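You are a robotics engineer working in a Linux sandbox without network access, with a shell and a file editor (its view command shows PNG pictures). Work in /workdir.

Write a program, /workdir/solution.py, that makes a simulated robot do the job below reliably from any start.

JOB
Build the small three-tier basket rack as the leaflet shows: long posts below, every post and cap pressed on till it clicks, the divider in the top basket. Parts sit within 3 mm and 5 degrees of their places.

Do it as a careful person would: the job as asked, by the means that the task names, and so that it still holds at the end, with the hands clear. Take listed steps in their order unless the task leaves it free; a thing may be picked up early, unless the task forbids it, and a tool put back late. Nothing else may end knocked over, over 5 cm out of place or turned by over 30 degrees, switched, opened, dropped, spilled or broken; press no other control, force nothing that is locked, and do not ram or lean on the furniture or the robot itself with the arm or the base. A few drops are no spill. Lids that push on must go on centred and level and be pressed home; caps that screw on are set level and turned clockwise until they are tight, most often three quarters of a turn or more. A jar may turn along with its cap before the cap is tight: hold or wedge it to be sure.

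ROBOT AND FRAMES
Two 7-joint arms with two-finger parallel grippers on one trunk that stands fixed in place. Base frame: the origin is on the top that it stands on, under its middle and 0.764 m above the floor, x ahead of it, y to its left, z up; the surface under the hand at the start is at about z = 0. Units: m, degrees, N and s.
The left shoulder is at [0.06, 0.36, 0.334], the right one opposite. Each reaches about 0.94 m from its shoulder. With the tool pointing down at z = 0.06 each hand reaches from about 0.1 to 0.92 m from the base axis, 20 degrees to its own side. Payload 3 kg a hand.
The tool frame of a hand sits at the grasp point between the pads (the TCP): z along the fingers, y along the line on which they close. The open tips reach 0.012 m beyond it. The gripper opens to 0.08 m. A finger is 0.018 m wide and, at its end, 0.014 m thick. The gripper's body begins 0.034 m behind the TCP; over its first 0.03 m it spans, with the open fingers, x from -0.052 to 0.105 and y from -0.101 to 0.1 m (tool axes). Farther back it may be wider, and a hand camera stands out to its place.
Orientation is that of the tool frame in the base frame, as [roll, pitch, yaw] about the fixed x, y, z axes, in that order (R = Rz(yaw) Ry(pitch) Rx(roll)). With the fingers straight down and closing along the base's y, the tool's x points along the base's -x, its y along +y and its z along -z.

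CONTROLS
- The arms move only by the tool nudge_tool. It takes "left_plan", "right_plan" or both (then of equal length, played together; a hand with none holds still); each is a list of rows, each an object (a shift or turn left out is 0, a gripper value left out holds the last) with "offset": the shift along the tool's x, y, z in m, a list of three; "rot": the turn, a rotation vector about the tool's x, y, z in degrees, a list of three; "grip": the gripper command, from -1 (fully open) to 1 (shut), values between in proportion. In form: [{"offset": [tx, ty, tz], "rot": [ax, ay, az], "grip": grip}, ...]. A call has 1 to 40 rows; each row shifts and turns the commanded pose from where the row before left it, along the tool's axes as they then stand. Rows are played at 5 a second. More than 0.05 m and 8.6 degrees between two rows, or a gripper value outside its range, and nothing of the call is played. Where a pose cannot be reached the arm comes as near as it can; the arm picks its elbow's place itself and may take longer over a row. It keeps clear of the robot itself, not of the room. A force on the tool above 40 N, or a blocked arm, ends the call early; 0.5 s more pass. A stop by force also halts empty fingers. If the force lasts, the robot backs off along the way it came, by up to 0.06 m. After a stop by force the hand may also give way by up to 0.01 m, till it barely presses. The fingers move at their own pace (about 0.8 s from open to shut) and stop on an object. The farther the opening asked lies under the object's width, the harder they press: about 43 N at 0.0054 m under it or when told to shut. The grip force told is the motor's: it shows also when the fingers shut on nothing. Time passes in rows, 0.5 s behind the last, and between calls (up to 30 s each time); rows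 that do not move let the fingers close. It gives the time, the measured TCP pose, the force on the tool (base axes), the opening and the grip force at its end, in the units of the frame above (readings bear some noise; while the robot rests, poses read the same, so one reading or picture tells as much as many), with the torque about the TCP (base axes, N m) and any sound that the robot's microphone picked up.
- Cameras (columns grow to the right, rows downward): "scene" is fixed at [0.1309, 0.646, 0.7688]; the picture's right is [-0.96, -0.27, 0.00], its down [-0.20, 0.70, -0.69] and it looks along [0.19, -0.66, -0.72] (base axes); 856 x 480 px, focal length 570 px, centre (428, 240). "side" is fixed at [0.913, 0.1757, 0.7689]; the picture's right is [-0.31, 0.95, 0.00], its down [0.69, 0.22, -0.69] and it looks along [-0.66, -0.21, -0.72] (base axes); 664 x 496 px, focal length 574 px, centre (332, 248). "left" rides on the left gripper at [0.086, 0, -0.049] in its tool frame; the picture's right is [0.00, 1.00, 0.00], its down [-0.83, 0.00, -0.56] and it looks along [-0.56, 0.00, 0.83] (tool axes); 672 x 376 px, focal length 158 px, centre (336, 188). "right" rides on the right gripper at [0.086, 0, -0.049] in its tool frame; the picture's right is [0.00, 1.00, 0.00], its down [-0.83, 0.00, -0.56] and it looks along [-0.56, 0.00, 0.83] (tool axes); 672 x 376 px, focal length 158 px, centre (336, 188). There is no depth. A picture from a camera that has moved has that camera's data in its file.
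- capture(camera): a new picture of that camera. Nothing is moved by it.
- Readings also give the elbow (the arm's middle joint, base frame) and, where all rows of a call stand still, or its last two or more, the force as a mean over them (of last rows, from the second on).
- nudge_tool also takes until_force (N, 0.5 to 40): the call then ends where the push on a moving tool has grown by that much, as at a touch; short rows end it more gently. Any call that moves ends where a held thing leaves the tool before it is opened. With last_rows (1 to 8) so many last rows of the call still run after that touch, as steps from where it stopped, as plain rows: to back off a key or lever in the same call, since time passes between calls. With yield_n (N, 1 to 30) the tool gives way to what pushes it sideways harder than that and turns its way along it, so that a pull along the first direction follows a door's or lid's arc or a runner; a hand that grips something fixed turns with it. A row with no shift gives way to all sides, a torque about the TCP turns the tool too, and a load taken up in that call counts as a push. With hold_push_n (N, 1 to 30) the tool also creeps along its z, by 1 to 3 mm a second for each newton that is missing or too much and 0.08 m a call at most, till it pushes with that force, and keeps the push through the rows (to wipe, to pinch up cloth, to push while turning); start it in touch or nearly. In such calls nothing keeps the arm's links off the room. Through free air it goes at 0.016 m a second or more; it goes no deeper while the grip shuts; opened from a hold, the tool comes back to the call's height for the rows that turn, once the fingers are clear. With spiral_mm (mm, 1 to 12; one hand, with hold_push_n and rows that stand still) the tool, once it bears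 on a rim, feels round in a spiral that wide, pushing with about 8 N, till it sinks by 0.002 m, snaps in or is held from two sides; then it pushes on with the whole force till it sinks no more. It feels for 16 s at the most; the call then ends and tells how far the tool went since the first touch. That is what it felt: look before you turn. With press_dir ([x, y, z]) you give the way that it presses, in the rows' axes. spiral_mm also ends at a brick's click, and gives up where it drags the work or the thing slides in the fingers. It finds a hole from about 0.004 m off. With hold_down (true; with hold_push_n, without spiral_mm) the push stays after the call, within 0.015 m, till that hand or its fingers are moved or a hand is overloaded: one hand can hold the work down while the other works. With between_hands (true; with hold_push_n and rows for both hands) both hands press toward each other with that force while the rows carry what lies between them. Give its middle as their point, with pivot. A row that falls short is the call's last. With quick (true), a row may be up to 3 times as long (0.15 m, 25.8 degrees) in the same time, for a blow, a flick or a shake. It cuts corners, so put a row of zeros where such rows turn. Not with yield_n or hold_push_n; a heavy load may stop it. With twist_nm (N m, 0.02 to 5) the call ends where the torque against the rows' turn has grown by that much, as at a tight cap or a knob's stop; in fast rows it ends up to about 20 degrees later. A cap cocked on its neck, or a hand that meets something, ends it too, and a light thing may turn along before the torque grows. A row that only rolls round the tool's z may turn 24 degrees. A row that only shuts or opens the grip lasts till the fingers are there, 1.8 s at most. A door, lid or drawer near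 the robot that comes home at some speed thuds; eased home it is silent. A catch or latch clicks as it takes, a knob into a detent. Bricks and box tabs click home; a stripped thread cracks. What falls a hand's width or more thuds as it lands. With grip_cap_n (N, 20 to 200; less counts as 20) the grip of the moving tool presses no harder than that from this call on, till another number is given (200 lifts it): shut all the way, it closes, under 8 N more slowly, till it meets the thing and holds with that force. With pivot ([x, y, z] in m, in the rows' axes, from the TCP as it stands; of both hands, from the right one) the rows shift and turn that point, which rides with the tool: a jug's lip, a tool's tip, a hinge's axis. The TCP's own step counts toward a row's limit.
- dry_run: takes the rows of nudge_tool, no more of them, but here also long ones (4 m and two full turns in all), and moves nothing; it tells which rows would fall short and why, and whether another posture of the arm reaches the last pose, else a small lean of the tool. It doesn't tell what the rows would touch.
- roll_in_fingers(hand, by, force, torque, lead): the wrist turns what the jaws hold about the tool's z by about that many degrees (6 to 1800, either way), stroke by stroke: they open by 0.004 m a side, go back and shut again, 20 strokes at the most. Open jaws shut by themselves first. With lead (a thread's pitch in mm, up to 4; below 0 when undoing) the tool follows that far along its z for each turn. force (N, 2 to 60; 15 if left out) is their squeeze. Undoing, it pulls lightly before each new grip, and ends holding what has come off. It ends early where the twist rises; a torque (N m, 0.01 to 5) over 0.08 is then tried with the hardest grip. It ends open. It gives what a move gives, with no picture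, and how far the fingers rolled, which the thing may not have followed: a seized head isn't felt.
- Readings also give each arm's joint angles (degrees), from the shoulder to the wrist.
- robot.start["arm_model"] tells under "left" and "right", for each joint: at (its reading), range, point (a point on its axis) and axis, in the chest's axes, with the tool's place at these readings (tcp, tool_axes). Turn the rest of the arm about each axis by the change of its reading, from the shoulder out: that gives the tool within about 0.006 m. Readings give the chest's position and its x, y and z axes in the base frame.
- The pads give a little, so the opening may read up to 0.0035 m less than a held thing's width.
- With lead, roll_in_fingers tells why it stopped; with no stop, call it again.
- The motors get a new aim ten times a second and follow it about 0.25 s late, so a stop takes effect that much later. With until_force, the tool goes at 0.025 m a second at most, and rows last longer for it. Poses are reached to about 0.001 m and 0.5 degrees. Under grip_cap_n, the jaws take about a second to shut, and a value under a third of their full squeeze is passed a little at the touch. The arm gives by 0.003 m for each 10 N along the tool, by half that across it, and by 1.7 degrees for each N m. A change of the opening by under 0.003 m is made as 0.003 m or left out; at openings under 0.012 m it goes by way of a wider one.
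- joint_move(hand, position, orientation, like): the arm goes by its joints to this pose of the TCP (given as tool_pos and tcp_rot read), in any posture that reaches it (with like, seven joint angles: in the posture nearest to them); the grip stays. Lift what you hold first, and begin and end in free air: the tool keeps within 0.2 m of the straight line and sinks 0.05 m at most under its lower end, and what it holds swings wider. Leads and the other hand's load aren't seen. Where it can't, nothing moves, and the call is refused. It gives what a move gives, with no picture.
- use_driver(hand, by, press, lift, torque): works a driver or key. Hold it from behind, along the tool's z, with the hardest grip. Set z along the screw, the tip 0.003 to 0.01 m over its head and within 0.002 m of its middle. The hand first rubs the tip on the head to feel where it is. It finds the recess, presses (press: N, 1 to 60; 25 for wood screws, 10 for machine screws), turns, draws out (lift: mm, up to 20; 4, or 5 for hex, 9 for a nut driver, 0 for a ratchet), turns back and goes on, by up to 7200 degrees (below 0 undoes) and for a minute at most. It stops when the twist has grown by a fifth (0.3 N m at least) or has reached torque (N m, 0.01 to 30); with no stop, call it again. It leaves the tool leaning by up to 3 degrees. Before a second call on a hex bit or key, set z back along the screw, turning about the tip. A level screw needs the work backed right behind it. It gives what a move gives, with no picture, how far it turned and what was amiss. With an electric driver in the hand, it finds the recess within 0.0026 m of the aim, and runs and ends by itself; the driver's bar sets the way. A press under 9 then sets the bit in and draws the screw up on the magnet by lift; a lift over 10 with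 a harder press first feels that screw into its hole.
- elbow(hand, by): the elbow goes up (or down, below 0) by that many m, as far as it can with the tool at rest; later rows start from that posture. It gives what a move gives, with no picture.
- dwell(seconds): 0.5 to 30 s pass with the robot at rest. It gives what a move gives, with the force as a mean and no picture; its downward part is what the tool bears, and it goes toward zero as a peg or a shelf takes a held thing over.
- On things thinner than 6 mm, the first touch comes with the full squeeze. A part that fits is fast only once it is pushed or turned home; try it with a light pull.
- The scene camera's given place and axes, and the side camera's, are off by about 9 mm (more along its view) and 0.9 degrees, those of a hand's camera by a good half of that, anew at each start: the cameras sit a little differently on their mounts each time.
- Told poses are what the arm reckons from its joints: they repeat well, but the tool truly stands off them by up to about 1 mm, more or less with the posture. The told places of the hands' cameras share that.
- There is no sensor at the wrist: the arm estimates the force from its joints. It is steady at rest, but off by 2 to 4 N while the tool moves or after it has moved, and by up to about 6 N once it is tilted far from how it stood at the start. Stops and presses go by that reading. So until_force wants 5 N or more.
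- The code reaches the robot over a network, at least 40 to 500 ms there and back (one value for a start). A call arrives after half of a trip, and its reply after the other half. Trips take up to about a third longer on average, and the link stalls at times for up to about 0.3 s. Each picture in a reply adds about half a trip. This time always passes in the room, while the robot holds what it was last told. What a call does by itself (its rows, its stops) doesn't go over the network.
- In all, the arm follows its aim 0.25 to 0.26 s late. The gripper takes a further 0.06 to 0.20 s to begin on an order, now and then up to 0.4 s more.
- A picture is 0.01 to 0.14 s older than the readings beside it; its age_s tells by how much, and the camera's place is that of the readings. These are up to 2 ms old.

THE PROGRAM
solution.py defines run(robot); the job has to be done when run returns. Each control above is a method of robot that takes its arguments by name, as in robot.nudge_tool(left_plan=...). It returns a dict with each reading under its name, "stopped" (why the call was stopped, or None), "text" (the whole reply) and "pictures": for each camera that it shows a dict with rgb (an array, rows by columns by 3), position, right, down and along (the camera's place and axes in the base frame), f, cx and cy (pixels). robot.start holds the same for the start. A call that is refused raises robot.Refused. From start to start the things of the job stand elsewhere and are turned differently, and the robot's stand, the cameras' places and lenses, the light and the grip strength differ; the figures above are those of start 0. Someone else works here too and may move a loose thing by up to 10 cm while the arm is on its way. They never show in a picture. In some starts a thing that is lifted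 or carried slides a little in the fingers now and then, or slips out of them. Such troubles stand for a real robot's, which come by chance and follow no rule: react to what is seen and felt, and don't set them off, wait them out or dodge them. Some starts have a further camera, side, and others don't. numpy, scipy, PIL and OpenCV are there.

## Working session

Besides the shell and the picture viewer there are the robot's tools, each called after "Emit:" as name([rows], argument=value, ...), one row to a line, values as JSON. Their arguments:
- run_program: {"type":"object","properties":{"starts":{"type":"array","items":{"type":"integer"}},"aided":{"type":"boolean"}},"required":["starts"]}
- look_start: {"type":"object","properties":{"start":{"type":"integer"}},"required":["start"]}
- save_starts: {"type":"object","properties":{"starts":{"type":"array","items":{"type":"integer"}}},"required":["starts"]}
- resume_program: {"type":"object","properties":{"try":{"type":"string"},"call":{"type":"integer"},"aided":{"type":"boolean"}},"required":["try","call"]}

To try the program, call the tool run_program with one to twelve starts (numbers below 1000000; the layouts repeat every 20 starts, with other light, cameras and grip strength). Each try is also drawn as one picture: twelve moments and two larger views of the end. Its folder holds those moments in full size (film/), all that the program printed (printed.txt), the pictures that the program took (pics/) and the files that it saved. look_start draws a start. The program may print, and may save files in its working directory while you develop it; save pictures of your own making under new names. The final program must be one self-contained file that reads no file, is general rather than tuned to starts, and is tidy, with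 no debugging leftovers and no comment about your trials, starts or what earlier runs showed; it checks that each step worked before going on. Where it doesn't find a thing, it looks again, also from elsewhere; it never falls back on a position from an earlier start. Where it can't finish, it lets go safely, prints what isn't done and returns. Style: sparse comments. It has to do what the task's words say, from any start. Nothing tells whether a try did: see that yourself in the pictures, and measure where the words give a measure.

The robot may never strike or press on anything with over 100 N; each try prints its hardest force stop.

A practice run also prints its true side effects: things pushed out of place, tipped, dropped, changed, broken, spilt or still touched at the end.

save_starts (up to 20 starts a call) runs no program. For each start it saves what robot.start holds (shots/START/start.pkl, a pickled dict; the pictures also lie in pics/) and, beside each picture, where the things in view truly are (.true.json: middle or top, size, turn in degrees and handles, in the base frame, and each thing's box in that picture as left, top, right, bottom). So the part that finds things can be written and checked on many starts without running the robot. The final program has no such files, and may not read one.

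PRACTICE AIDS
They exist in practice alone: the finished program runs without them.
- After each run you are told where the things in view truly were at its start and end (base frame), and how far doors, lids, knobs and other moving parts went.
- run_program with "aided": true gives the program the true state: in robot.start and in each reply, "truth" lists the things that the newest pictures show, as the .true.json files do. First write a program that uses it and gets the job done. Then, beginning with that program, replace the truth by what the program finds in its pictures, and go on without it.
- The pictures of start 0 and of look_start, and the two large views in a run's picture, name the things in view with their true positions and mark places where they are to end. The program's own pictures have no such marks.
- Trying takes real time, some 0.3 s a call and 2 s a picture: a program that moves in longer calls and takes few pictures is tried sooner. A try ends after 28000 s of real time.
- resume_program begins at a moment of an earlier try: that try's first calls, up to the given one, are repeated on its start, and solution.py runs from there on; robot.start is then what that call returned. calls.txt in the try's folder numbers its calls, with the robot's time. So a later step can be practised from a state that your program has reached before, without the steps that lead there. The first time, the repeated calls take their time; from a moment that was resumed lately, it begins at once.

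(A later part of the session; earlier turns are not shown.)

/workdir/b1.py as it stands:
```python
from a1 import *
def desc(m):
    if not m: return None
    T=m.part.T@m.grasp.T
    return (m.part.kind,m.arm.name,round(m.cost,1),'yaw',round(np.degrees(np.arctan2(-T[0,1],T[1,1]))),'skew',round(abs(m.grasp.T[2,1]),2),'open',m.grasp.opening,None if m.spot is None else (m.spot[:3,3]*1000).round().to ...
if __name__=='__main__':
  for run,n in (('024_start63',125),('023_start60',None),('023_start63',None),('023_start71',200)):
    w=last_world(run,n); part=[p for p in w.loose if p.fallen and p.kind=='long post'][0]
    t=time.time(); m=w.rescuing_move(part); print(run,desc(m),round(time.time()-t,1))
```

```bash
cd /workdir && sed -n 290,560p src/e_plan.py
```

```text
            moves.append(Move(cost, turned[i], arm, part))
        return min(moves, key=lambda m: m.cost)

    def reach(self, room, part, choices):
        """The easiest of these grasps, for either arm."""
        return min((self.take(room, arm, part, choices) for arm in self.arms), key=lambda m: m.cost)

    def put(self, room, arm, kind, targets, grasp, spare=0.0):
        """The easiest way to bring a part so held to one of the targets: (strain, target's index, spin)."""
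        choices = list(product(range(len(targets)), spins(kind)))
        poses = np.array([targets[k] @ spin @ grasp for k, spin in choices])
        # The camera sees most of the rack from outside it.
        outward = unit((poses[:, :3, 3] - self.rack[0].middle) * (1, 1, 0))
        lens = unit(poses[:, :3, :3] @ CAMERA[:3, 3] * (1, 1, 0))
        cost, i = room.easiest(arm, poses, OPENING[kind], 0.2 * (1 - (lens * outward).sum(1)), spare)
        return (cost, *choices[i])

    def mounting_move(self, parts, last_arm=None):
        """The easiest way to bring one of these parts to an open place of the present step."""
        kind, slots = self.to_do[0]
        targets, moves = [self.rack[0].T @ T for T in slots], []
        for part in [p for p in parts if p.kind == kind]:
            room, choices = self.room(part), sorted(grasps(part), key=lambda g: g.drawback)
            for arm, choice in product(self.arms, choices):
                # What stands close to the rack only gets harder to reach, so it goes first.
                bias = 0.4 * (arm is not last_arm) + 8 * np.linalg.norm((part.middle - self.rack[0].middle)[:2])
                bias -= 2 * (kind == 'basket' and lean(part.T) > 3)
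                if bias + choice.drawback < min([m.cost for m in moves], default=np.inf):
                    move = self.take(room, arm, part, [choice])
                    if bias + move.cost < min([m.cost for m in moves], default=np.inf):
                        more = self.put(room, arm, kind, targets, held_as(kind, move.grasp.T))[0]
                        moves.append(move._replace(cost=bias + move.cost + more))
        return cheapest(moves)

    def touch(self, arm, part, more=()):
        """The easiest way to set shut fingertips on a post or cap of the rack: (strain, tool pose)."""
        top, leans = apply(part.T, (0, 0, LENGTH[part.kind])), (0, -10, 10, -20, 20)
        poses = np.array([pose(top - 0.012 * R[:, 2], R) for R in
                          (pointing(*angles) for angles in product(range(0, 360, 20), leans, leans))])
        outward = unit((top - self.rack[0].middle) * (1, 1, 0))
        drawback = (np.arccos(np.minimum(-poses[:, 2, 2], 1)) / 0.3) ** 2 + 0.6 * (1 - poses[:, :3, 0] @ outward)
        cost, i = self.room(part, more=more).easiest(arm, poses, 0.0, drawback)
        return cost, poses[i]

    def touch_both(self, pair):
        """The easiest way to have a hand on each of two parts: (arm, part, tool pose) for each."""
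        ways = []
        for (first, second), (one, other) in product((self.arms, self.arms[::-1]), (pair, pair[::-1])):
            if (one.middle[1] - other.middle[1]) * first.side > -0.03:
                cost, A = self.touch(first, one)
                more, B = self.touch(second, other, [first.skin(A)])
                ways.append((cost + more, [(first, one, A), (second, other, B)]))
        cost, way = min(ways, key=lambda w: w[0])
        return way if np.isfinite(cost) else None

    def horizon(self, kind):
        """In how many steps a part that is put down has to be taken again, and whether a light grasp will do then."""
        steps = [k for k, _ in self.to_do].index(kind)
        # There is most free board for the caps, and the rack is still low, just before the short posts go on.
        return (steps - 2, True) if kind == 'cap' and steps > 2 else (steps, False)

    def strays(self):
        """The loose posts and caps that lie, or are in a basket."""
        return [part for part in self.loose if part.kind in ROUND
                and (part.fallen or any(p.covers(part.middle) for p in self.parts))]

    def rescuing_move(self, part):
        """The most direct way to get a part to stand in the open, or onto the rack."""
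        room = self.room(part)
        if not room.roofs(part) and (part.kind != 'divider' or part.fallen):
            moves = self.takes(room, part, [g for g in grasps(part) if g.drawback < LYING])
            move = self.with_spot(moves) or self.mounting_move([part])
            if move or moves:
                return move
            moves = self.takes(room, part, grasps(part, light=True))
            if moves:
                return self.with_spot(moves)
        coax = self.rolling_move if part.kind in ROUND else self.skidding_move if part.fallen else lambda *_: None
        return self.shifting_move(part) or coax(room, part)

    def takes(self, room, part, choices):
        """The easiest of these grasps for each arm and each sense of its lean."""
        moves = [self.take(room, arm, part, [g for g in choices if (g.T[2, 0] > 0) == sense])
                 for arm, sense in product(self.arms, (True, False))]
        return sorted((m for m in moves if np.isfinite(m.cost)), key=lambda m: m.cost)

    def with_spot(self, moves):
        """The first of the moves for which there is a place to put the part."""
        for move in moves:
            part, grasp = move.part, move.grasp.T
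            spot = part.T if top_is_free(part.kind, held_as(part.kind, grasp)) else self.free_spot(move.arm, part, grasp)[1]
            if spot is not None:
                return move._replace(spot=spot)
        return None

    def meeting(self, giver, part, grasp):
        """The tool pose at which a part so held is best offered to the other hand."""
        low, best = self.clearance() + 0.06, (np.inf, None)
        spots = product((0.33, 0.40), np.array([0, 0.08, 0.2]) * giver.side, np.arange(low, 0.42, 0.05))
        leans = [(pitch, 0) for pitch in range(-90, 91, 15)] + [(0, -90), (0, 90)]
        tools = np.array([pose(spot, pointing(yaw, *angles)) for spot, yaw, angles in product(spots, range(0, 360, 15), leans)])
        tools = tools[(tools @ inverse(grasp))[:, 2, 2] > 0.69]
        costs = self.room(part).strain(giver, tools, giver.opening + 0.025, spare=0.015)
        costs += 1 + tools[:, 2, 2] + tools[:, 1, 2] * giver.side + tools[:, 2, 3]
        for i in np.argsort(costs)[:20]:
            if costs[i] < best[0]:
                more = self.taking_over(giver, tools[i], part, tools[i] @ inverse(grasp)).cost
                best = min(best, (costs[i] + more, tools[i]), key=lambda b: b[0])
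        if best[1] is None:
            raise Trouble('the hands cannot meet')
        return best[1]

    def taking_over(self, giver, tool, part, T):
        """The other hand's easiest grasp on a part that is offered at that pose."""
        taker = self.arms[giver is self.arms[0]]
        choices = [g._replace(T=spin @ g.T) for g in grasps(Part(part.kind, np.eye(4))) for spin in spins(part.kind)]
        choices = [g for g in choices if abs((T @ g.T)[2, 1]) < 0.1 and g.T[2, 2] < -0.85]
        if not choices:
            return Move(np.inf, None, taker, part)
        poses = np.array([T @ g.T for g in choices])
        cost, i = self.room(part, more=[giver.skin(tool)]).easiest(
            taker, poses, choices[0].opening, 1 + poses[:, 2, 2] + [g.drawback for g in choices], 0.004)
        return Move(cost, choices[i], taker, part)

    def slides(self, group):
        """The shifts by which a basket, with all that is on it, can slide along the board."""
        others = Room(self.board, [p for p in self.parts if p not in group], self.holders)
        skin, found = np.vstack([apply(p.T, p.shape.skin) for p in group]), []
        foot = apply(group[0].T, octagon(0.0857, 0.0537, 0.027, 0))

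        def gaps(shift):
            return np.array([others.tree.query(skin + shift, distance_upper_bound=0.02)[0].min(),
                             self.board.margin(foot + shift).min(), self.board.headroom(skin + shift)[1].min()])

        least = np.minimum(gaps(0.0) - 0.0005, (0.005, 0.0, 0.015))
        for way in [turn('z', yaw)[:, 0] for yaw in range(0, 360, 20)]:
            for n in range(1, 19):
                if (gaps(way * 0.005 * n) < least).any():
                    break
                found += [way * 0.005 * n] * (n % 3 == 0 and n > 3)
        return found

    def shifting_move(self, part):
        """A move that slides a loose basket or the rack away, to let a hand get at the part."""
        choices, ways = grasps(part, light=True), []

        def cost(without, moved=()):
            room = Room(self.board, [p for p in self.parts if p not in without and p is not part] + list(moved), self.holders)
            return self.reach(room, part, choices).cost + 10 * np.sqrt(room.roofs(part))

        enough = cost([]) - 1
        for group in [[p] for p in self.loose if p.shape.pink and p is not part] + [self.rack]:
            if cost(group) < enough and not any(p.contains(q.middle) for p in group for q in self.loose if q is not p):
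                away = unit(group[0].middle - part.middle)
                for shift in sorted(self.slides(group), key=lambda s: 0.4 * np.linalg.norm(s) - min(s @ away, 0.05))[:10]:
                    after = cost(group, [Part(p.kind, shifted(p.T, shift)) for p in group])
                    if after < enough:
                        ways.append((after + 20 * np.linalg.norm(shift), group, shift))
        moves = (self.dragging_move(group, shift) for _, group, shift in sorted(ways, key=lambda w: w[0]))
        return next(filter(None, moves), None)

    def dragging_move(self, group, shift):
        """A move that slides the group by its top basket, or else by a post or cap that is fast on that."""
        basket = [p for p in group if p.shape.pink][-1]
        fast = [p for p in group if p.clicked and p.span[1] > basket.span[1] + 0.015]
        for handle in [basket] + sorted(fast, key=lambda p: -p.middle @ shift):
            moved = [Part(p.kind, shifted(p.T, shift)) for p in group if p is not handle]
            after = Room(self.board, [p for p in self.parts if p not in group] + moved, self.holders)
            choices = [g._replace(T=spin @ g.T) for g in grasps(handle) for spin in spins(handle.kind)]
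            move = self.sliding_move(self.room(handle), after, handle, choices, shift)
            if move:
                return move
        return None

    def rolling_move(self, room, part):
        """A move that rolls a post or cap under the fingertips, towards the middle of what it lies on."""
        way = next((p.middle for p in self.parts if p.contains(part.middle)), self.board.T[:3, 3]) - part.middle
        axis = unit(part.T[:3, 2] * (1, 1, 0)) * (80 < lean(part.T) < 100)
        shift = 0.024 * unit((way - axis * (axis @ way)) * (1, 1, 0))
        return self.sliding_move(room, room, part, touches(part, -shift / 4), shift)

    def skidding_move(self, room, part):
        """A move that draws the flat divider along under the fingertips, to where it can be pinched."""
        moves, shifts = [], [length * turn('z', yaw)[:, 0] for length in (0.04, 0.08) for yaw in range(0, 360, 30)]
        for shift in shifts:
            there = Part(part.kind, shifted(part.T, shift))
            if self.board.margin(np.vstack(there.hulls)).min() > 0.01 and not room.roofs(there):
                more, move = self.reach(room, there, grasps(there)).cost, self.sliding_move(room, room, part, touches(part), shift)
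                moves += [move._replace(cost=move.cost + more + 20 * np.linalg.norm(shift))] if move else []
        return cheapest(moves)

    def sliding_move(self, room, after, part, choices, shift):
        """The easiest of these holds that has room both before and after the shift."""
        poses, opening, moves = np.array([part.T @ g.T for g in choices]), choices[0].opening, []
        for arm in self.arms:
            extra = after.strain(arm, pose(shift) @ poses, opening) + [g.drawback for g in choices]
            cost, i = room.easiest(arm, poses, opening, extra)
            moves.append(Move(cost, choices[i], arm, part, shifted(part.T, shift), slides=True))
        return cheapest(moves)

    def clearing_move(self):
        """A move that takes a cap away from where the growing rack would shut it in."""
        ways, last = [], len(self.to_do) - 2
        for cap in [p for p in self.loose if p.kind == 'cap' and not p.fallen and last > 0 and p.cleared_at != last]:
            steps, light = self.horizon('cap')
            in_the_end = self.reach(self.room(cap, last), cap, grasps(cap)).cost
            if in_the_end > EASY:
                move = self.reach(self.room(cap), cap, grasps(cap, light=True))
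                later = self.reach(self.room(cap, steps), cap, grasps(cap, light)).cost if light else in_the_end
                if np.isfinite(move.cost) and (not light or later > max(move.cost + 0.7, TIGHT)):
                    ways.append((move, later))
        for move, later in sorted(ways, key=lambda w: w[0].cost):
            more, spot = self.free_spot(move.arm, move.part, move.grasp.T)
            move.part.cleared_at = last
            if more + 0.3 < later:
                return move._replace(spot=spot)
        return None

    def free_spot(self, arm, part, grasp):
        """Where on the board a part can be put now and be taken again when its turn comes: (strain, pose)."""
        held, best = held_as(part.kind, grasp), (np.inf, None)
        turned = rest(part.kind, held)
        steps, light = self.horizon(part.kind) if lean(turned) < 45 else (0, False)
        now, later = self.room(part), self.room(part, steps)
        choices = grasps(settled(part, turned), light or lean(turned) > 95)
        easiest = min(g.drawback for g in choices)
        choices = [g for g in choices if g.drawback < easiest + 1.2]
        cells = GRID[::10, ::10].reshape(-1, 3) + UP * BOARD_Z
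        free = (self.board.margin(cells) > 0.018) & (cKDTree(now.points[:, :2]).query(cells[:, :2])[0] > 0.026)
        cells = cells[free & ~np.any([p.covers(cells) for p in self.parts if p is not part], axis=0)]
        away = np.minimum(np.linalg.norm(cells - self.rack[0].middle, axis=1), 0.27)
        inside = np.minimum(self.board.margin(cells), 0.045)
        for rank, cell in enumerate(cells[np.argsort(np.linalg.norm(cells - part.middle, axis=1) - 6 * (away + inside))]):
            spots = self.fitting(now, part, cell, turned[:3, :3])
            cost, i = now.easiest(arm, [T @ held for T in spots], OPENING[part.kind]) if spots else (np.inf, 0)
            if cost < best[0]:
                again = self.reach(later, settled(part, spots[i]), choices).cost - easiest
                cost = max(cost, again + 2 * (again > EASY and not light))
                best = min(best, (cost, spots[i]), key=lambda b: b[0])
            if best[0] < 1.3 + rank / 80:
                break
        return best

    def fitting(self, room, part, cell, turned):
        """The poses over that spot of the board at which the part, so turned, stays clear of everything."""
        turned = turn('z', -np.degrees(np.arctan2(turned[1, 2], turned[0, 2]))) @ turned
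        corners = part.shape.vertices @ turned.T
        half, middle = np.ptp(corners, axis=0) / 2, (corners.min(0) + corners.max(0)) / 2
        near = room.points[np.linalg.norm((room.points - cell)[:, :2], axis=1) < np.linalg.norm(half) + 0.02]
        frames = [pose(cell, turn('z', yaw)) for yaw in range(0, 360, 10)]
        return [F @ pose(UP * half[2] - middle, turned) for F in frames
                if self.board.margin(apply(F, box(-half, half))).min() > 0.004
                and gap_to_boxes(apply(inverse(F), near) * (1, 1, 0), [(-half, half)]) > 0.012]

    def attach(self, part, place):
        """Counts a part to the rack."""
        slots = self.to_do[0][1]
        slots.pop(np.argmin([apart(part.kind, place, T) for T in slots]))
        part.T = self.rack[0].T @ place
        self.loose.remove(part)
        self.rack.append(part)

    def detach(self, part):
        self.to_do[0][1].append(inverse(self.rack[0].T) @ part.T)
        self.rack.remove(part)
```

```bash
cd /workdir && sed -n 1,310p src/f_job.py
```

```text
GRIPPED = {'long post': 0.0148, 'short post': 0.0148, 'cap': 0.0177, 'basket': 0.003, 'footed basket': 0.003,
           'divider': 0.003}
ENTRY = {'long post': PEG, 'short post': SPIGOT - BOSS, 'cap': SPIGOT - BOSS, 'basket': SPIGOT, 'divider': 0.030}
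SEARCH = [(0, 0), (0, 0), (1.2, 0), (-1.2, 0), (0, 1.0), (0, -1.0), (2.4, 0), (-2.4, 0)]
SEATED = {'long post': 0.005, 'short post': 0.005, 'cap': 0.005, 'basket': 0.0025, 'divider': 0.003}
ATTEMPTS, SIDE_MOVES = 10, 12


class Job:
    def __init__(self, robot):
        self.link = Link(robot)
        self.world = World([Arm(self.link, 'left'), Arm(self.link, 'right')])
        self.arm = self.helper = self.held = self.hold = self.grasped = self.spot = self.trying = None
        self.tours, self.side_moves, self.errand = 0, Counter(), False

    # Getting about

    def park(self, arm):
        rest = pose((0.40, 0.62 * arm.side, 0.5), pointing(30 * arm.side))
        way = self.route(arm, rest, arm.opening) if self.world.board else None
        arm.move(way[0] if way else raised(arm.aim, max(0.36 - arm.aim[2, 3], 0.001)))
        for goal in way[1:-2] if way else ():
            arm.cross(goal)
        arm.cross(rest)
        # With the shoulder square, the other hand can come closest to it.
        arm.take_posture(arm.solve([rest], arm.joints + arm.joints[0] * np.array([-1, 0, 1, 0, 0, 0, 0]))[0][0])

    def use(self, arm):
        """Makes this the working arm, with the other one out of the way."""
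        for other in (self.helper, self.arm):
            if other not in (arm, None):
                self.park(other)
        self.arm, self.helper = arm, None

    def load(self):
        """The box round the held part, in the tool's axes."""
        if self.held:
            corners = apply(self.hold, self.held.shape.vertices)
            return corners.min(0), corners.max(0)
        return None

    def route(self, arm, goal, opening):
        """Up, across and down to the goal, by the lowest way that has room; None if there is none."""
        start, load = arm.aim, self.load() if arm is self.arm else None
        room = self.world.room(self.held, more=[a.skin(a.T) for a in (self.arm, self.helper) if a not in (arm, None)])
        under = np.vstack([box(*b) for b in HAND + finger_boxes(opening) + [load] if b])
        step = difference(goal, start)
        if np.linalg.norm(step[:2]) < 0.012 and np.linalg.norm(step[3:]) < 0.15:
            return [goal]
        lowest = self.world.clearance() - min((under @ T[2, :3]).min() for T in (start, goal))
        middle = (start[:3, 3] + goal[:3, 3]) / 2
        # Near the arms' columns there may be no room to turn, so ways round by the open middle are tried too.
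        detours = [[]] + [[pose((x, y, 0), T[:3, :3])] for x, y in ((0.38, middle[1]), (0.38, 0)) for T in (goal, start)]
        levels = np.arange(min(max(min(start[2, 3], goal[2, 3]), lowest), 0.55), 0.56, 0.025)

        def lifted(T):
            poses = [raised(T, max(z - T[2, 3], 0)) for z in levels]
            highest = np.flatnonzero(arm.solve(poses)[3] > 6).max(initial=0)
            return [poses[min(i, highest)] for i in range(len(poses))]

        for stops in (list(stops) for detour in detours for stops in zip(*map(lifted, (start, *detour, goal)))):
            path = [T for A, B in zip(stops, stops[1:]) for T in arm.between(A, B)]
            if np.isfinite(room.strain(arm, path[:-1] or path, opening, load, 0.012)).all():
                return stops + [goal]
        return None

    def follow(self, way, opening=None):
        arm = self.arm
        for i, goal in enumerate(way):
            if 0 < i == len(way) - 1 and self.world.missing() and goal[2, 3] < arm.aim[2, 3] - 0.01:
                if not arm.descend(goal[2, 3]):
                    raise Trouble('the hand met something on its way down')
            elif len(way) == 1 or np.linalg.norm(difference(goal, arm.aim)) > 0.002:
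                (arm.cross if 0 < i < len(way) - 1 else arm.move)(goal, opening=opening)

    def travel(self, goal, opening=None):
        way = self.route(self.arm, goal, self.arm.opening if opening is None else opening)
        if way is None:
            raise Trouble(f'no free way for the {self.arm.name} arm')
        self.follow(way, opening)

    # Looking

    def look(self):
        """A picture of the scene. What is in the hand is measured in it first, and then left out."""
        view, part = self.arm.look(), self.held
        if part:
            self.check_grip()
            part.T = view.tool @ self.grasped
            fit_held(view, part, self.world.parts)
            self.hold = inverse(view.tool) @ part.T
            view.free *= view.uncovered(part.hulls, 4)
        return view

    def look_from(self, poses):
        """A picture from the first of the poses that has room; none if none has."""
        opening = self.arm.opening if self.held else 0.08
        strains = self.world.room(self.held).strain(self.arm, poses, opening, self.load(), 0.015)
        for goal, strain in zip(poses, strains):
            way = self.route(self.arm, goal, opening) if strain < 4 and goal[2, 3] > self.world.clearance() else None
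            if way:
                self.follow(way, None if self.held else opening)
                return [self.look()]
        return []

    def look_down(self, spot, yaw, pitch=0):
        return self.look_from([pose((*spot[:2], z + 0.08 * bool(self.held)), pointing(yaw, pitch))
                               for z in (0.18, 0.22, 0.27, 0.32, 0.37)])

    def tour(self, arm):
        """Pictures of the board's middle and of the end that is far from this arm; each tour sees it anew."""
        self.use(arm)
        variant = (0, 1, -1)[self.tours // 2 % 3]
        self.tours += 1
        far, middle, near = apply(self.world.board.T, [(0.03 + 0.04 * variant, (0.03 * variant - 0.22) * arm.side, 0),
                                                       (0.02 + 0.04 * variant, 0, 0), (-0.03, 0, 0)])
        yaws = (np.array([30, -90, -210]) + 30 * variant) * arm.side
        stops = [(far, yaw) for yaw in yaws] + [(middle, yaw) for yaw in yaws[::-1]] + [(middle, 0, 30), (near, 0, -15)]
        return [view for stop in stops for view in self.look_down(*stop)]

    def first_survey(self):
        """Finds the board and the baskets, and calibrates both hand cameras on them."""
        world, views = self.world, []
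        for arm in world.arms:
            self.park(arm)
        self.use(world.arms[0])
        for y in (0.2, 0.0, -0.2):
            self.arm.cross(pose((0.38, y, 0.38), pointing(0, 25)), opening=0.08)
            views.append(self.arm.look())
        learn_wood(self.arm.camera, views)
        world.board = Board(views)
        for arm in world.arms:
            seen = self.tour(arm)
            learn_wood(arm.camera, seen)
            views += seen
        spots = [T for T in basket_spots(views, 0.057) if world.board.margin(T[:3, 3]) > -0.03]
        if len(spots) < 3:
            raise Trouble('not all baskets are in sight')
        baskets, cameras = [Part('basket', T) for T in spots[:3]], [arm.camera for arm in world.arms]
        fit([Body([b], (10, 10, 4, 0.5, 0.5, 5)) for b in baskets], views, baskets, (12, 12, 8, 8, 5, 5, 3, 2), cameras)
        baskets.sort(key=lambda b: -b.T[2, 3])
        baskets = [standing(kind, b.T) for kind, b in zip(('footed basket', 'basket', 'basket'), baskets)]
        fit([resting(b) for b in baskets], views, baskets, (3, 2, 2), cameras)
        if min(share(baskets, [v for v in views if v.camera is c], baskets) for c in cameras) < 0.55:
            raise Trouble('the hand cameras do not agree about the baskets')
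        for view in views:
            view.grade()
        world.board = Board(views)
        world.board.find_leaflet(views, unhidden(views, baskets))
        world.rack, world.loose = baskets[:1], baskets[1:]
        world.loose += find_standing(views, world.board, world.parts, world.missing())
        world.note_holders()
        self.find(views)

    def track_rack(self, views, reaches=(5, 3, 2, 2), tilt=0.25):
        """Measures the rack's place; tells how well it shows there."""
        rack = self.world.rack
        level = standing('footed basket', rack[0].T).T @ inverse(rack[0].T)
        for part in rack:
            part.T = level @ part.T
        fit([Body(rack, (4, 4, 0.5 + tilt, tilt, tilt, 2))], views, self.world.parts, reaches)
        return share(rack, views, self.world.parts)

    def refind_rack(self, views):
        """Measures the rack, and looks whether it has been moved if it shows badly; False if it is nowhere."""
        world, rack = self.world, self.world.rack
        top = max((p for p in rack if p.shape.pink), key=lambda p: p.T[2, 3])
        best = self.track_rack(views), [p.T for p in rack]
        shape, was = [inverse(top.T) @ p.T for p in rack], rack[0].T
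        for spot, spin in product(basket_spots(views, top.T[2, 3]) if best[0] < 0.6 else (), spins('basket')):
            if not any(p.covers(spot[:3, 3]) for p in world.loose if p is not self.held):
                for part, T in zip(rack, shape):
                    part.T = spot @ spin @ T
                sure, moved = self.track_rack(views, reaches=(8, 5, 3, 2)), difference(rack[0].T, was)
                sure -= 0.3 * np.linalg.norm(moved[:2]) + 0.01 * abs(moved[5])
                if sure > max(best[0], 0.4):
                    best = sure, [p.T for p in rack]
        for part, T in zip(rack, best[1]):
            part.T = T
        return best[0] > 0.35

    def update(self, views):
        """Measures the known parts anew and forgets those that are gone; False if the rack does not show."""
        world = self.world
        for part in [p for p in world.loose if p is not self.held]:
            close, part.cleared_at = nearest(views, part.middle, 8), None
            fit([resting(part)], close, world.parts, (4, 2, 2))
            if absent([part], close, world.parts, 0.4):
                world.loose.remove(part)
        if not self.refind_rack(views):
            return False
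        for part in [p for p in world.rack if p.kind == world.to_do[0][0] and p.kind in ROUND and not p.clicked]:
            if absent([part], nearest(views, part.middle, 8), world.parts):
                world.detach(part)
        return True

    def find(self, views):
        """Finds the missing parts, and counts to the rack any that sits in an open place."""
        world, known = self.world, len(self.world.loose)
        world.loose += find_standing(views, world.board, world.parts, world.missing())
        world.loose += find_fallen(views, world.board, world.parts, world.missing())
        for part in world.loose[known:]:
            self.sight(part, views)
            self.adopt(part)

    def sight(self, part, views):
        """Settles how a part lies, from these pictures and the earlier ones of it."""
        part.sightings = nearest(part.sightings + views, part.middle, 6)
        if part.kind == 'cap':
            right_way_up(part, part.sightings, self.world.parts)
        bed(part, part.sightings, self.world.parts)

    def adopt(self, part):
        kind, slots = self.world.to_do[0]
        for place in [T @ spin for T in slots for spin in spins(kind)] if part.kind == kind else ():
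            if apart(kind, self.world.rack[0].T @ place, part.T) < SEATED[kind]:
                self.world.attach(part, place)
                return True
        return False

    def look_round(self):
        """Pictures from three sides of the spot under the hand."""
        board = self.world.board.T
        here = apply(board, np.clip(apply(inverse(board), self.arm.T[:3, 3]), (-0.03, -0.25, 0), (0.05, 0.25, 0)))
        return [view for yaw in (30, -90, -210) for view in self.look_down(here, yaw * self.arm.side)]

    def survey(self, unsure=None):
        """Looks round from where the hand is, and all over if something is missing."""
        world = self.world
        if not world.rack:
            return self.first_survey()
        views = self.look_round()
        if unsure:
            world.loose.remove(unsure)
        rack_shows = self.update(views)
        if rack_shows and world.missing():
            self.find(views)
        if (not rack_shows or world.missing()) and not self.held:
            views += [view for arm in sorted(world.arms, key=lambda a: a is not self.arm) for view in self.tour(arm)]
            self.update(views)
            self.find(views)
            if not self.update(views):
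                raise Trouble('the rack is not to be found')

    # Taking and setting

    def approach(self, move):
        """Brings the fingers over a part and measures it from there."""
        arm, part, world = move.arm, move.part, self.world
        self.use(arm)
        for _ in range(3):
            goal, was = part.T @ move.grasp.T, part.T
            self.trying = goal
            self.travel(raised(goal, part.span[1] + 0.026 - goal[2, 3]), move.grasp.opening)
            view = arm.look()
            fit([resting(*world.group(part))], [view], world.parts, (6, 4, 2, 2))
            if absent(world.group(part), [view], world.parts):
                raise Trouble(f'the {part.kind} is no longer where it was')
            if part.kind == 'cap' and (part.fallen or part.sightings):
                self.recheck(part, view)
            if apart(part.kind, part.T, was) < 0.005:
                break
        arm.take_posture(arm.solve([arm.T])[0][0])

    def recheck(self, cap, view):
        """Makes sure from close by that a cap has its foot where it seemed to."""
        twin = Part('cap', cap.T)
        right_way_up(twin, [view] + cap.sightings[:3], [p for p in self.world.parts if p is not cap])
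        if twin.T[:3, 2] @ cap.T[:3, 2] < 0.8:
            cap.T, self.trying = twin.T, None
            self.sight(cap, [view])
            raise Trouble('the cap lies otherwise than it seemed')

    def seize(self, move):
        """Lowers the fingers round a part and shuts them; returns its pose in the tool's axes."""
        arm, part, goal = move.arm, move.part, move.part.T @ move.grasp.T
        arm.settle(raised(goal, arm.T[2, 3] - goal[2, 3] - 0.008), 0.0008)
        if not arm.descend(goal[2, 3] + arm.aim[2, 3] - arm.T[2, 3]):
            raise Trouble(f'the fingers met something at the {part.kind}')
        arm.settle(goal, 0.0008)
        by_edges = part.kind == 'divider' and part.fallen
        if by_edges:
            arm.sink(0.003, 5, step=0.0005)
        width = DIVIDER_HEIGHT - 0.001 if by_edges else GRIPPED[part.kind]
        arm.grip(0, 20 if by_edges else 200)
        if not -min(0.003, width / 2) < arm.opening - width < (0.01 if self.errand and part.fallen else 0.002):
            arm.grip(move.grasp.opening)
            raise Trouble(f'the fingers did not shut on the {part.kind} as they should')
        return centred(part.kind, inverse(arm.T) @ part.T, move.grasp.T)

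    def take(self, move):
        part, fallen = move.part, move.part.fallen
        self.approach(move)
        self.hold = self.grasped = self.seize(move)
        self.held, self.spot, part.sightings = part, move.spot if self.errand else part.T, []
        move.arm.rise(0.03)
        self.check_grip()
        if fallen:
            self.look()

    def hand_over(self):
        """Passes a post or the divider that was picked up lying to the other hand, which takes its top."""
        giver, part, world = self.arm, self.held, self.world
        self.trying = world.meeting(giver, part, inverse(self.hold))
        self.travel(self.trying)
        self.look()
        move = world.taking_over(giver, giver.T, part, part.T)
        if not np.isfinite(move.cost):
            raise Trouble(f'the other hand cannot get at the {part.kind}')
```

```bash
cd /workdir && sed -n 310,620p src/f_job.py
```

```text
            raise Trouble(f'the other hand cannot get at the {part.kind}')
        taker, above = move.arm, raised(part.T @ move.grasp.T, 0.06)
        self.arm, self.helper, self.held = taker, giver, None
        try:
            self.travel(above, move.grasp.opening)
            self.hold = self.grasped = self.seize(move)
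        except Trouble:
            self.arm, self.helper = giver, taker
            taker.rise(max(above[2, 3] - taker.aim[2, 3], 0.001))
            raise
        finally:
            self.held = part
        self.spot = pose((*self.spot[:2, 3], BOARD_Z))
        giver.grip(giver.opening + 0.025)
        giver.line(giver.aim @ pose(UP * -0.08), step=0.02)
        self.use(taker)
        self.check_grip()

    def gripped(self):
        return self.arm.opening > GRIPPED[self.held.kind] / 2

    def check_grip(self):
        kind = self.held.kind
        if not self.gripped():
            raise Trouble(f'the {kind} has left the fingers')
        if 'post' in kind and self.arm.opening < GRIPPED[kind] - 0.003:
            slid = LENGTH[kind] - inverse(self.grasped)[2, 3]
            if slid > 0.001:
                self.hold = self.grasped = self.grasped @ pose(UP * -slid)
                self.errand = True
                raise Trouble(f'the {kind} has slid down to its spigot')

    def shift(self, move):
        """Slides a loose basket or the rack along the board."""
        arm, handle, by = move.arm, move.part, (move.spot - move.part.T)[:3, 3]
        self.approach(move)
        self.seize(move)
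        start = arm.T
        try:
            arm.line(shifted(raised(arm.aim, 0.001), by), step=0.005, until_force=14)
            arm.ease()
        finally:
            for part in self.world.group(handle):
                part.T = shifted(part.T, (arm.T - start)[:3, 3] * (1, 1, 0))
            arm.grip(move.grasp.opening)
        arm.rise(0.05)
        self.survey()

    def roll(self, move):
        """Rolls a part a little way under the shut fingertips."""
        arm, part, by = move.arm, move.part, (move.spot - move.part.T)[:3, 3]
        self.approach(move)
        arm.settle(raised(part.T @ move.grasp.T, 0.005), 0.001)
        if not arm.sink(0.01, 5, step=0.001):
            arm.line(raised(arm.aim, -0.002))
            arm.line(shifted(arm.aim, by), step=0.003, until_force=12)
        arm.rise(0.035)
        self.survey(unsure=part)

    def let_go(self):
        arm, part = self.arm, self.held
        part.T = arm.T @ self.hold
        arm.ease()
        arm.grip(max(OPENING[part.kind], arm.opening + 0.009))
        self.held = None
        arm.rise(part.span[1] + 0.035 - arm.T[2, 3])

    def put_down(self, spot=None):
        """Puts the held part on the board: at that pose, or wherever there is room, or where it was meant to go."""
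        arm, part, world = self.arm, self.held, self.world
        if spot is None:
            spot = world.free_spot(arm, part, inverse(self.hold))[1]
        if spot is None:
            spot = self.spot
        self.trying = spot @ inverse(self.hold)
        self.travel(raised(self.trying, 0.025))
        self.look()
        goal, steady = spot @ inverse(self.hold), lean(spot) < 1 and self.hold[2, 2] < -0.8
        arm.move(raised(goal, 0.02))
        if arm.descend(goal[2, 3] + 0.004):
            arm.sink(0.012, 5, step=0.001)
        self.let_go()
        part.T = settled(part, spot).T
        if not steady:
            return self.survey(unsure=part)
        views = [arm.look()]
        fit([resting(part)], views, world.parts, (6, 4, 2, 2))
        if absent([part], views, world.parts):
            raise Trouble(f'the {part.kind} does not rest where it was left')

    def hover(self, place, height):
        """Brings the held part that high over its place, with an eye on the rack; tells how well the rack shows."""
        arm, world, hold = self.arm, self.world, self.hold
        bulky = self.held.kind == 'basket'

        def tool(height):
            return raised(world.rack[0].T @ place, height) @ inverse(self.hold)

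        def check(views):
            clear = self.track_rack(views)
            if absent(world.rack, views, world.parts, 0.42):
                raise Trouble('the rack is no longer where it was')
            if np.linalg.norm(difference(self.hold, hold)[3:]) > 0.1:
                raise Trouble(f'the {self.held.kind} has swung in the fingers')
            return clear

        if bulky:
            across = (world.rack[0].T[:3, 3] - tool(0)[:3, 3]) * (1, 1, 0)
            check(self.look_from([shifted(tool(height + h), across * k) for k in (1.3, 0.9) for h in (0.045, 0.075)]))
            self.travel(tool(height + 0.03))
            if not arm.descend(tool(height)[2, 3]):
                raise Trouble('the basket met something over the rack')
            self.look()
            return 0.0
        self.travel(tool(height))
        return check([self.look()])

    def start_on(self, place):
        """Lowers the held part till it has begun to go onto its place on the rack."""
        arm, part, rack = self.arm, self.held, self.world.rack
        entry = ENTRY[part.kind]
        self.trying = rack[0].T @ place @ inverse(self.hold)
        over = max(p.span[1] for p in rack) + 0.012 - (rack[0].T @ place)[2, 3]
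        if 'post' in part.kind and over > 0.05:
            self.hover(place, over)
        for offset in SEARCH:
            clear = self.hover(place, entry + 0.016)
            goal = shifted(rack[0].T @ place @ inverse(self.hold), upright(arm.T)[:3, :2] @ offset * 1e-3)
            arm.settle(raised(goal, entry + 0.010), 0.001)
            arm.settle(raised(goal, entry + 0.0035), 0.0004)
            free, hold = arm.push, self.hold
            if arm.sink(0.008, 6, step=0.0006) and arm.push < free + 4:
                # On a miss the rack may tip instead of pushing back, so a picture has to confirm it.
                view = self.look()
                steady = not clear or self.track_rack([view], tilt=3) > 0.7 * clear
                off = difference(part.T, rack[0].T @ place)
                if steady and np.linalg.norm(off[:2]) < 0.003 and off[2] < entry - 0.002 and np.linalg.norm(off[3:5]) < 0.05:
                    self.hold = hold
                    return
            self.check_grip()
            arm.rise(0.02, step=0.004)
        raise Trouble(f'the {part.kind} does not go on')

    def open_place(self):
        """The easiest open place on the rack for the part as it is held; None if it can be brought to none."""
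        world, (kind, slots) = self.world, self.world.to_do[0]
        targets = [world.rack[0].T @ T for T in slots]
        cost, k, spin = world.put(world.room(self.held), self.arm, kind, targets, inverse(self.hold), spare=-0.001)
        return slots[k] @ spin if np.isfinite(cost) and kind == self.held.kind else None

    def mount(self):
        """Brings the held part to one of its open places and pushes it home."""
        arm, part, world = self.arm, self.held, self.world
        kind, clicks, place = part.kind, self.link.clicks, self.open_place()
        if place is None:
            raise Trouble(f'there is no room to set the {kind} as it is held')
        self.start_on(place)
        for _ in range(3):
            left = difference(arm.T @ self.hold, world.rack[0].T @ place)[2]
            if left < SEATED[kind] or arm.push > 12 or arm.sink(left + 0.001, 5, step=0.0015):
                break
        # The bare footed basket would tip under a push on one corner; its posts are pressed in pairs.
        if kind in ('short post', 'cap') and self.link.clicks == clicks and self.hold[2, 2] < -0.6:
            if not arm.press(30, 0.004) and arm.push < 6:
                raise Trouble(f'the {kind} meets nothing to go onto')
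        part.clicked = self.link.clicks > clicks
        self.let_go()
        if kind in ROUND:
            world.attach(part, place)
            views = [arm.look()]
            self.track_rack(views)
            if not part.clicked and absent([part], views, world.parts):
                raise Trouble(f'the {kind} does not stay on')
            return
        views = self.look_round()
        self.track_rack(views)
        part.T = max((part.T, world.rack[0].T @ place), key=lambda T: self.bears_out(part, T, views))
        if self.bears_out(part, part.T, views) < 0.3 or not self.adopt(part):
            world.loose.remove(part)
            raise Trouble(f'the {kind} does not sit in its place')

    def bears_out(self, part, T, views):
        """Fits the part, starting from that pose, and tells how well it shows."""
        part.T = T
        fit([adrift(part)], views, self.world.parts, (4, 2, 2))
        return share([part], views, self.world.parts)

    def press_pair(self, part):
        """Presses a post or cap home while the other hand holds down the opposite corner."""
        world = self.world
        opposite = max((p for p in world.rack if p.kind == part.kind), key=lambda p: np.linalg.norm(p.middle - part.middle))
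        touches = world.touch_both([part, opposite])
        if not touches:
            raise Trouble(f'the hands cannot both get at the {part.kind}s')
        for arm, _, goal in sorted(touches, key=lambda t: t[0] is not self.arm):
            if arm is not self.arm:
                self.arm, self.helper = arm, self.arm
            self.trying = goal
            self.travel(raised(goal, 0.02), 0.0)
        for arm, one, goal in touches:
            arm.settle(raised(goal, 0.004), 0.001)
            if arm.sink(0.008, 5, step=0.001) and arm.push < 3:
                raise Trouble(f'the {one.kind} is not under the fingers')
        for arm, one, _ in touches:
            if not one.clicked:
                one.clicked = arm.press(35, 0.004)
                one.presses += not one.clicked and arm.push > 30
                arm.ease()
                if one.presses > 1:
                    print(f'A {one.kind} goes no deeper under a firm push, though no click was heard.')
                    one.clicked = True
        for arm, _, _ in touches:
            arm.rise(0.025)
        self.track_rack([self.look()])
        if not (part.clicked and opposite.clicked):
            raise Trouble(f'a {part.kind} did not click')

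    def step(self):
        world = self.world
        kind, slots = world.to_do[0]
        if not slots:
            unclicked = [p for p in world.rack if p.kind in ROUND and not p.clicked]
            return self.press_pair(unclicked[0]) if unclicked else world.to_do.pop(0)
        if not self.held:
            move = self.choose()
            self.errand = move.spot is not None
            self.side_moves[len(world.rack)] += self.errand
            if move.slides:
                return self.shift(move) if move.grasp.opening else self.roll(move)
            self.take(move)
            planned = held_as(move.part.kind, move.grasp.T)
            if self.errand and not top_is_free(move.part.kind, planned):
                return self.put_down(move.spot if apart(move.part.kind, self.hold, inverse(planned)) < 0.004 else None)
        if self.errand:
            self.hand_over()
            self.errand = self.open_place() is None
        return self.put_down() if self.errand else self.mount()

    def choose(self):
        """The next move: strays are seen to and caps cleared away before the rack grows round them."""
        world, (kind, slots) = self.world, self.world.to_do[0]
        aside = self.side_moves[len(world.rack)] < SIDE_MOVES
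        strays = world.strays()
        wanted = [p for p in world.loose if p.kind == kind and p not in strays]
        wanted = [p for p in wanted if world.rack[0].covers(apply(p.T, p.shape.skin)).mean() > 0.2] or wanted
        move = (aside and next(filter(None, map(world.rescuing_move, strays)), None)
                or aside and len(slots) == len(CORNERS) and world.clearing_move()
                or world.mounting_move([p for p in wanted if not p.fallen], self.arm)
                or aside and next(filter(None, map(world.rescuing_move, wanted)), None))
        if not move:
            # What was found after a mishap may have been seen wrongly, so it is looked for anew.
            world.loose = [p for p in world.loose if p.kind != kind or not p.sightings]
            raise Trouble(f'no {kind} is within reach')
        return move

    def back_off(self):
        if self.held and not self.gripped():
            self.world.loose.remove(self.held)
            self.held = None
        for arm in filter(None, (self.helper, self.arm)):
            arm.aim = arm.T
            arm.rise(np.clip(0.3 - arm.T[2, 3], 0.02, 0.04))
        if self.arm:
            self.use(self.arm)

    def recover(self, regrip):
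        self.back_off()
        self.survey()
        part = self.held
        if part and part.kind != 'divider' and (regrip or self.errand):
            self.put_down()
            self.survey()

    def build(self):
        world, setbacks = self.world, Counter()
        while world.to_do and setbacks[len(world.rack)] < ATTEMPTS:
            try:
                self.recover(regrip=setbacks[len(world.rack)] % 2 == 0)
                while world.to_do:
                    self.step()
            except (Trouble, self.link.robot.Refused) as trouble:
                print(f'Looking again: {trouble}.')
                setbacks[len(world.rack)] += 1
                if self.trying is not None:
                    world.shunned.append(self.trying)
                self.trying = None

    def finish(self):
        """Puts down what is still held, takes the hands away and tells what is left undone."""
        for action in (self.back_off, lambda: self.held and self.put_down(), lambda: self.use(None)):
            try:
                action()
            except (Trouble, self.link.robot.Refused) as trouble:
                print(f'While clearing up: {trouble}.')
        left = [f'{kind} ({len(slots) or "not pressed home"})' for kind, slots in self.world.to_do]
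        print('Not done: ' + ', '.join(left) + '.' if left else 'The rack is built.')


def run(robot):
    job = Job(robot)
    job.build()
    job.finish()
```

```bash
cd /workdir && cat b15.py && cat ed.py && ls b1*.py && cat b16.py b17.py 2>/dev/null | head -120
```

```text
from b1 import *
S=pickle.load(open('v/held_set.pkl','rb'))
def items(step=1):
    for run,n,d,seat,wood,op,ps,g,c in S[::step]:
        cam=Camera(); cam.seat=seat; cam.wood=wood; v=View(d,cam,op)
        parts=[Part(k,T) for k,T,w in ps]; held=[p for p,x in zip(parts,ps) if x[2]=='held'][0]
        yield run,n,v,parts,held,g,c
def evaluate(f,swings=(0,),step=1):
    for s in swings:
        E=[]; t=time.time()
        for run,n,v,parts,held,g,c in items(step):
            G=Part(held.kind,v.tool@g); true=shifted(G.T,c-G.middle)
            held.T=v.tool@pose(rotation=turn('y',s))@g; f(v,held,parts)
            d=difference(held.T,true); U=upright(v.tool)[:3,:3]
            E.append(np.r_[d[:3]@U*1000,np.degrees(d[3:]@U)[1],np.degrees(np.arcsin(v.tool[2,0]))])
        E=np.array(E); ok=abs(E[:,3])<3
        for name,m in (('flat',E[:,4]<20),('steep',E[:,4]>=20)):
            print(f'swing {s} {name} n{m.sum()} wrong {(~ok&m).sum()} mean',E[ok&m,:4].mean(0).round(2),'sd',E[ok&m,:4].std(0).round(2),'|x|>1.5:',(abs(E[ok&m,0])>1.5).sum(),'|z|>2.5:',(abs(E[ok&m,2])>2.5).sum(),f'{time.time()-t:.0f}s')
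if __name__=='__main__':
    evaluate(fit_held); evaluate(fit_held,(15,-15),4)
def sub(f,a,b):
    s=open(f).read(); assert s.count(a)==1,(f,a,s.count(a)); open(f,'w').write(s.replace(a,b))
def between(f,a,b,new):
    s=open(f).read(); assert s.count(a)==1,(f,a,s.count(a)); i=s.index(a); j=s.index(b,i+1) if b else len(s)
    open(f,'w').write(s[:i]+new+s[j:])
b1.py
b10.py
b11.py
b12.py
b13.py
b14.py
b15.py
b16.py
b17.py
b18.py
from b15 import *
def mk(doubt,loops=2,reaches=(8,5,3,2),dead=0.0):
    def f(view,part,scene):
        for _ in range(loops):
            s=slide(view,part)
            part.T=part.T@pose(UP*(s if s<-dead or not dead else 0))
            fit([Body([part],doubt,upright(view.tool,part.T[:3,2]))],[view],scene,reaches)
    return f
def none(view,part,scene): pass
for name,f in (('none',none),('1.5',mk((0.5,0.5,0.2,0.3,1.5,0.01))),('0.6',mk((0.5,0.5,0.2,0.3,0.6,0.01))),('0.6 x1',mk((0.5,0.5,0.2,0.3,0.6,0.01),1)),('0.6 x1 short',mk((0.5,0.5,0.2,0.3,0.6,0.01),1,(4,3,2))),('0.3 x1 short',mk((0.3,0.5,0.2,0.3,0.3,0.01),1,(4,3,2))),('0.3 x1 short dead',mk((0.3,0.5,0.2,0.3,0.3,0.01),1,(4,3,2),0.0015))):
    print(name); evaluate(f)
from b15 import *
def mk(doubt,loops=2,reaches=(8,5,3,2),dead=0.0):
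    def f(view,part,scene):
        for _ in range(loops):
            s=slide(view,part)
            part.T=part.T@pose(UP*(s if s<-dead or not dead else 0))
            fit([Body([part],doubt,upright(view.tool,part.T[:3,2]))],[view],scene,reaches)
    return f
for c in (0.0008,0.0015):
    sh=SHAPES['short post']; sh.solids[0]=Solid(lathe([(0.008-c,0),(0.008,c),(0.008,0.058)]))
    for name,f in (('1.5 x1',mk((0.5,0.5,0.2,0.3,1.5,0.01),1)),('1.5 x1 dead',mk((0.5,0.5,0.2,0.3,1.5,0.01),1,dead=0.0015)),('0.3 x1 short dead',mk((0.3,0.5,0.2,0.3,0.3,0.01),1,(4,3,2),0.0015))):
        print(c,name); evaluate(f)
```

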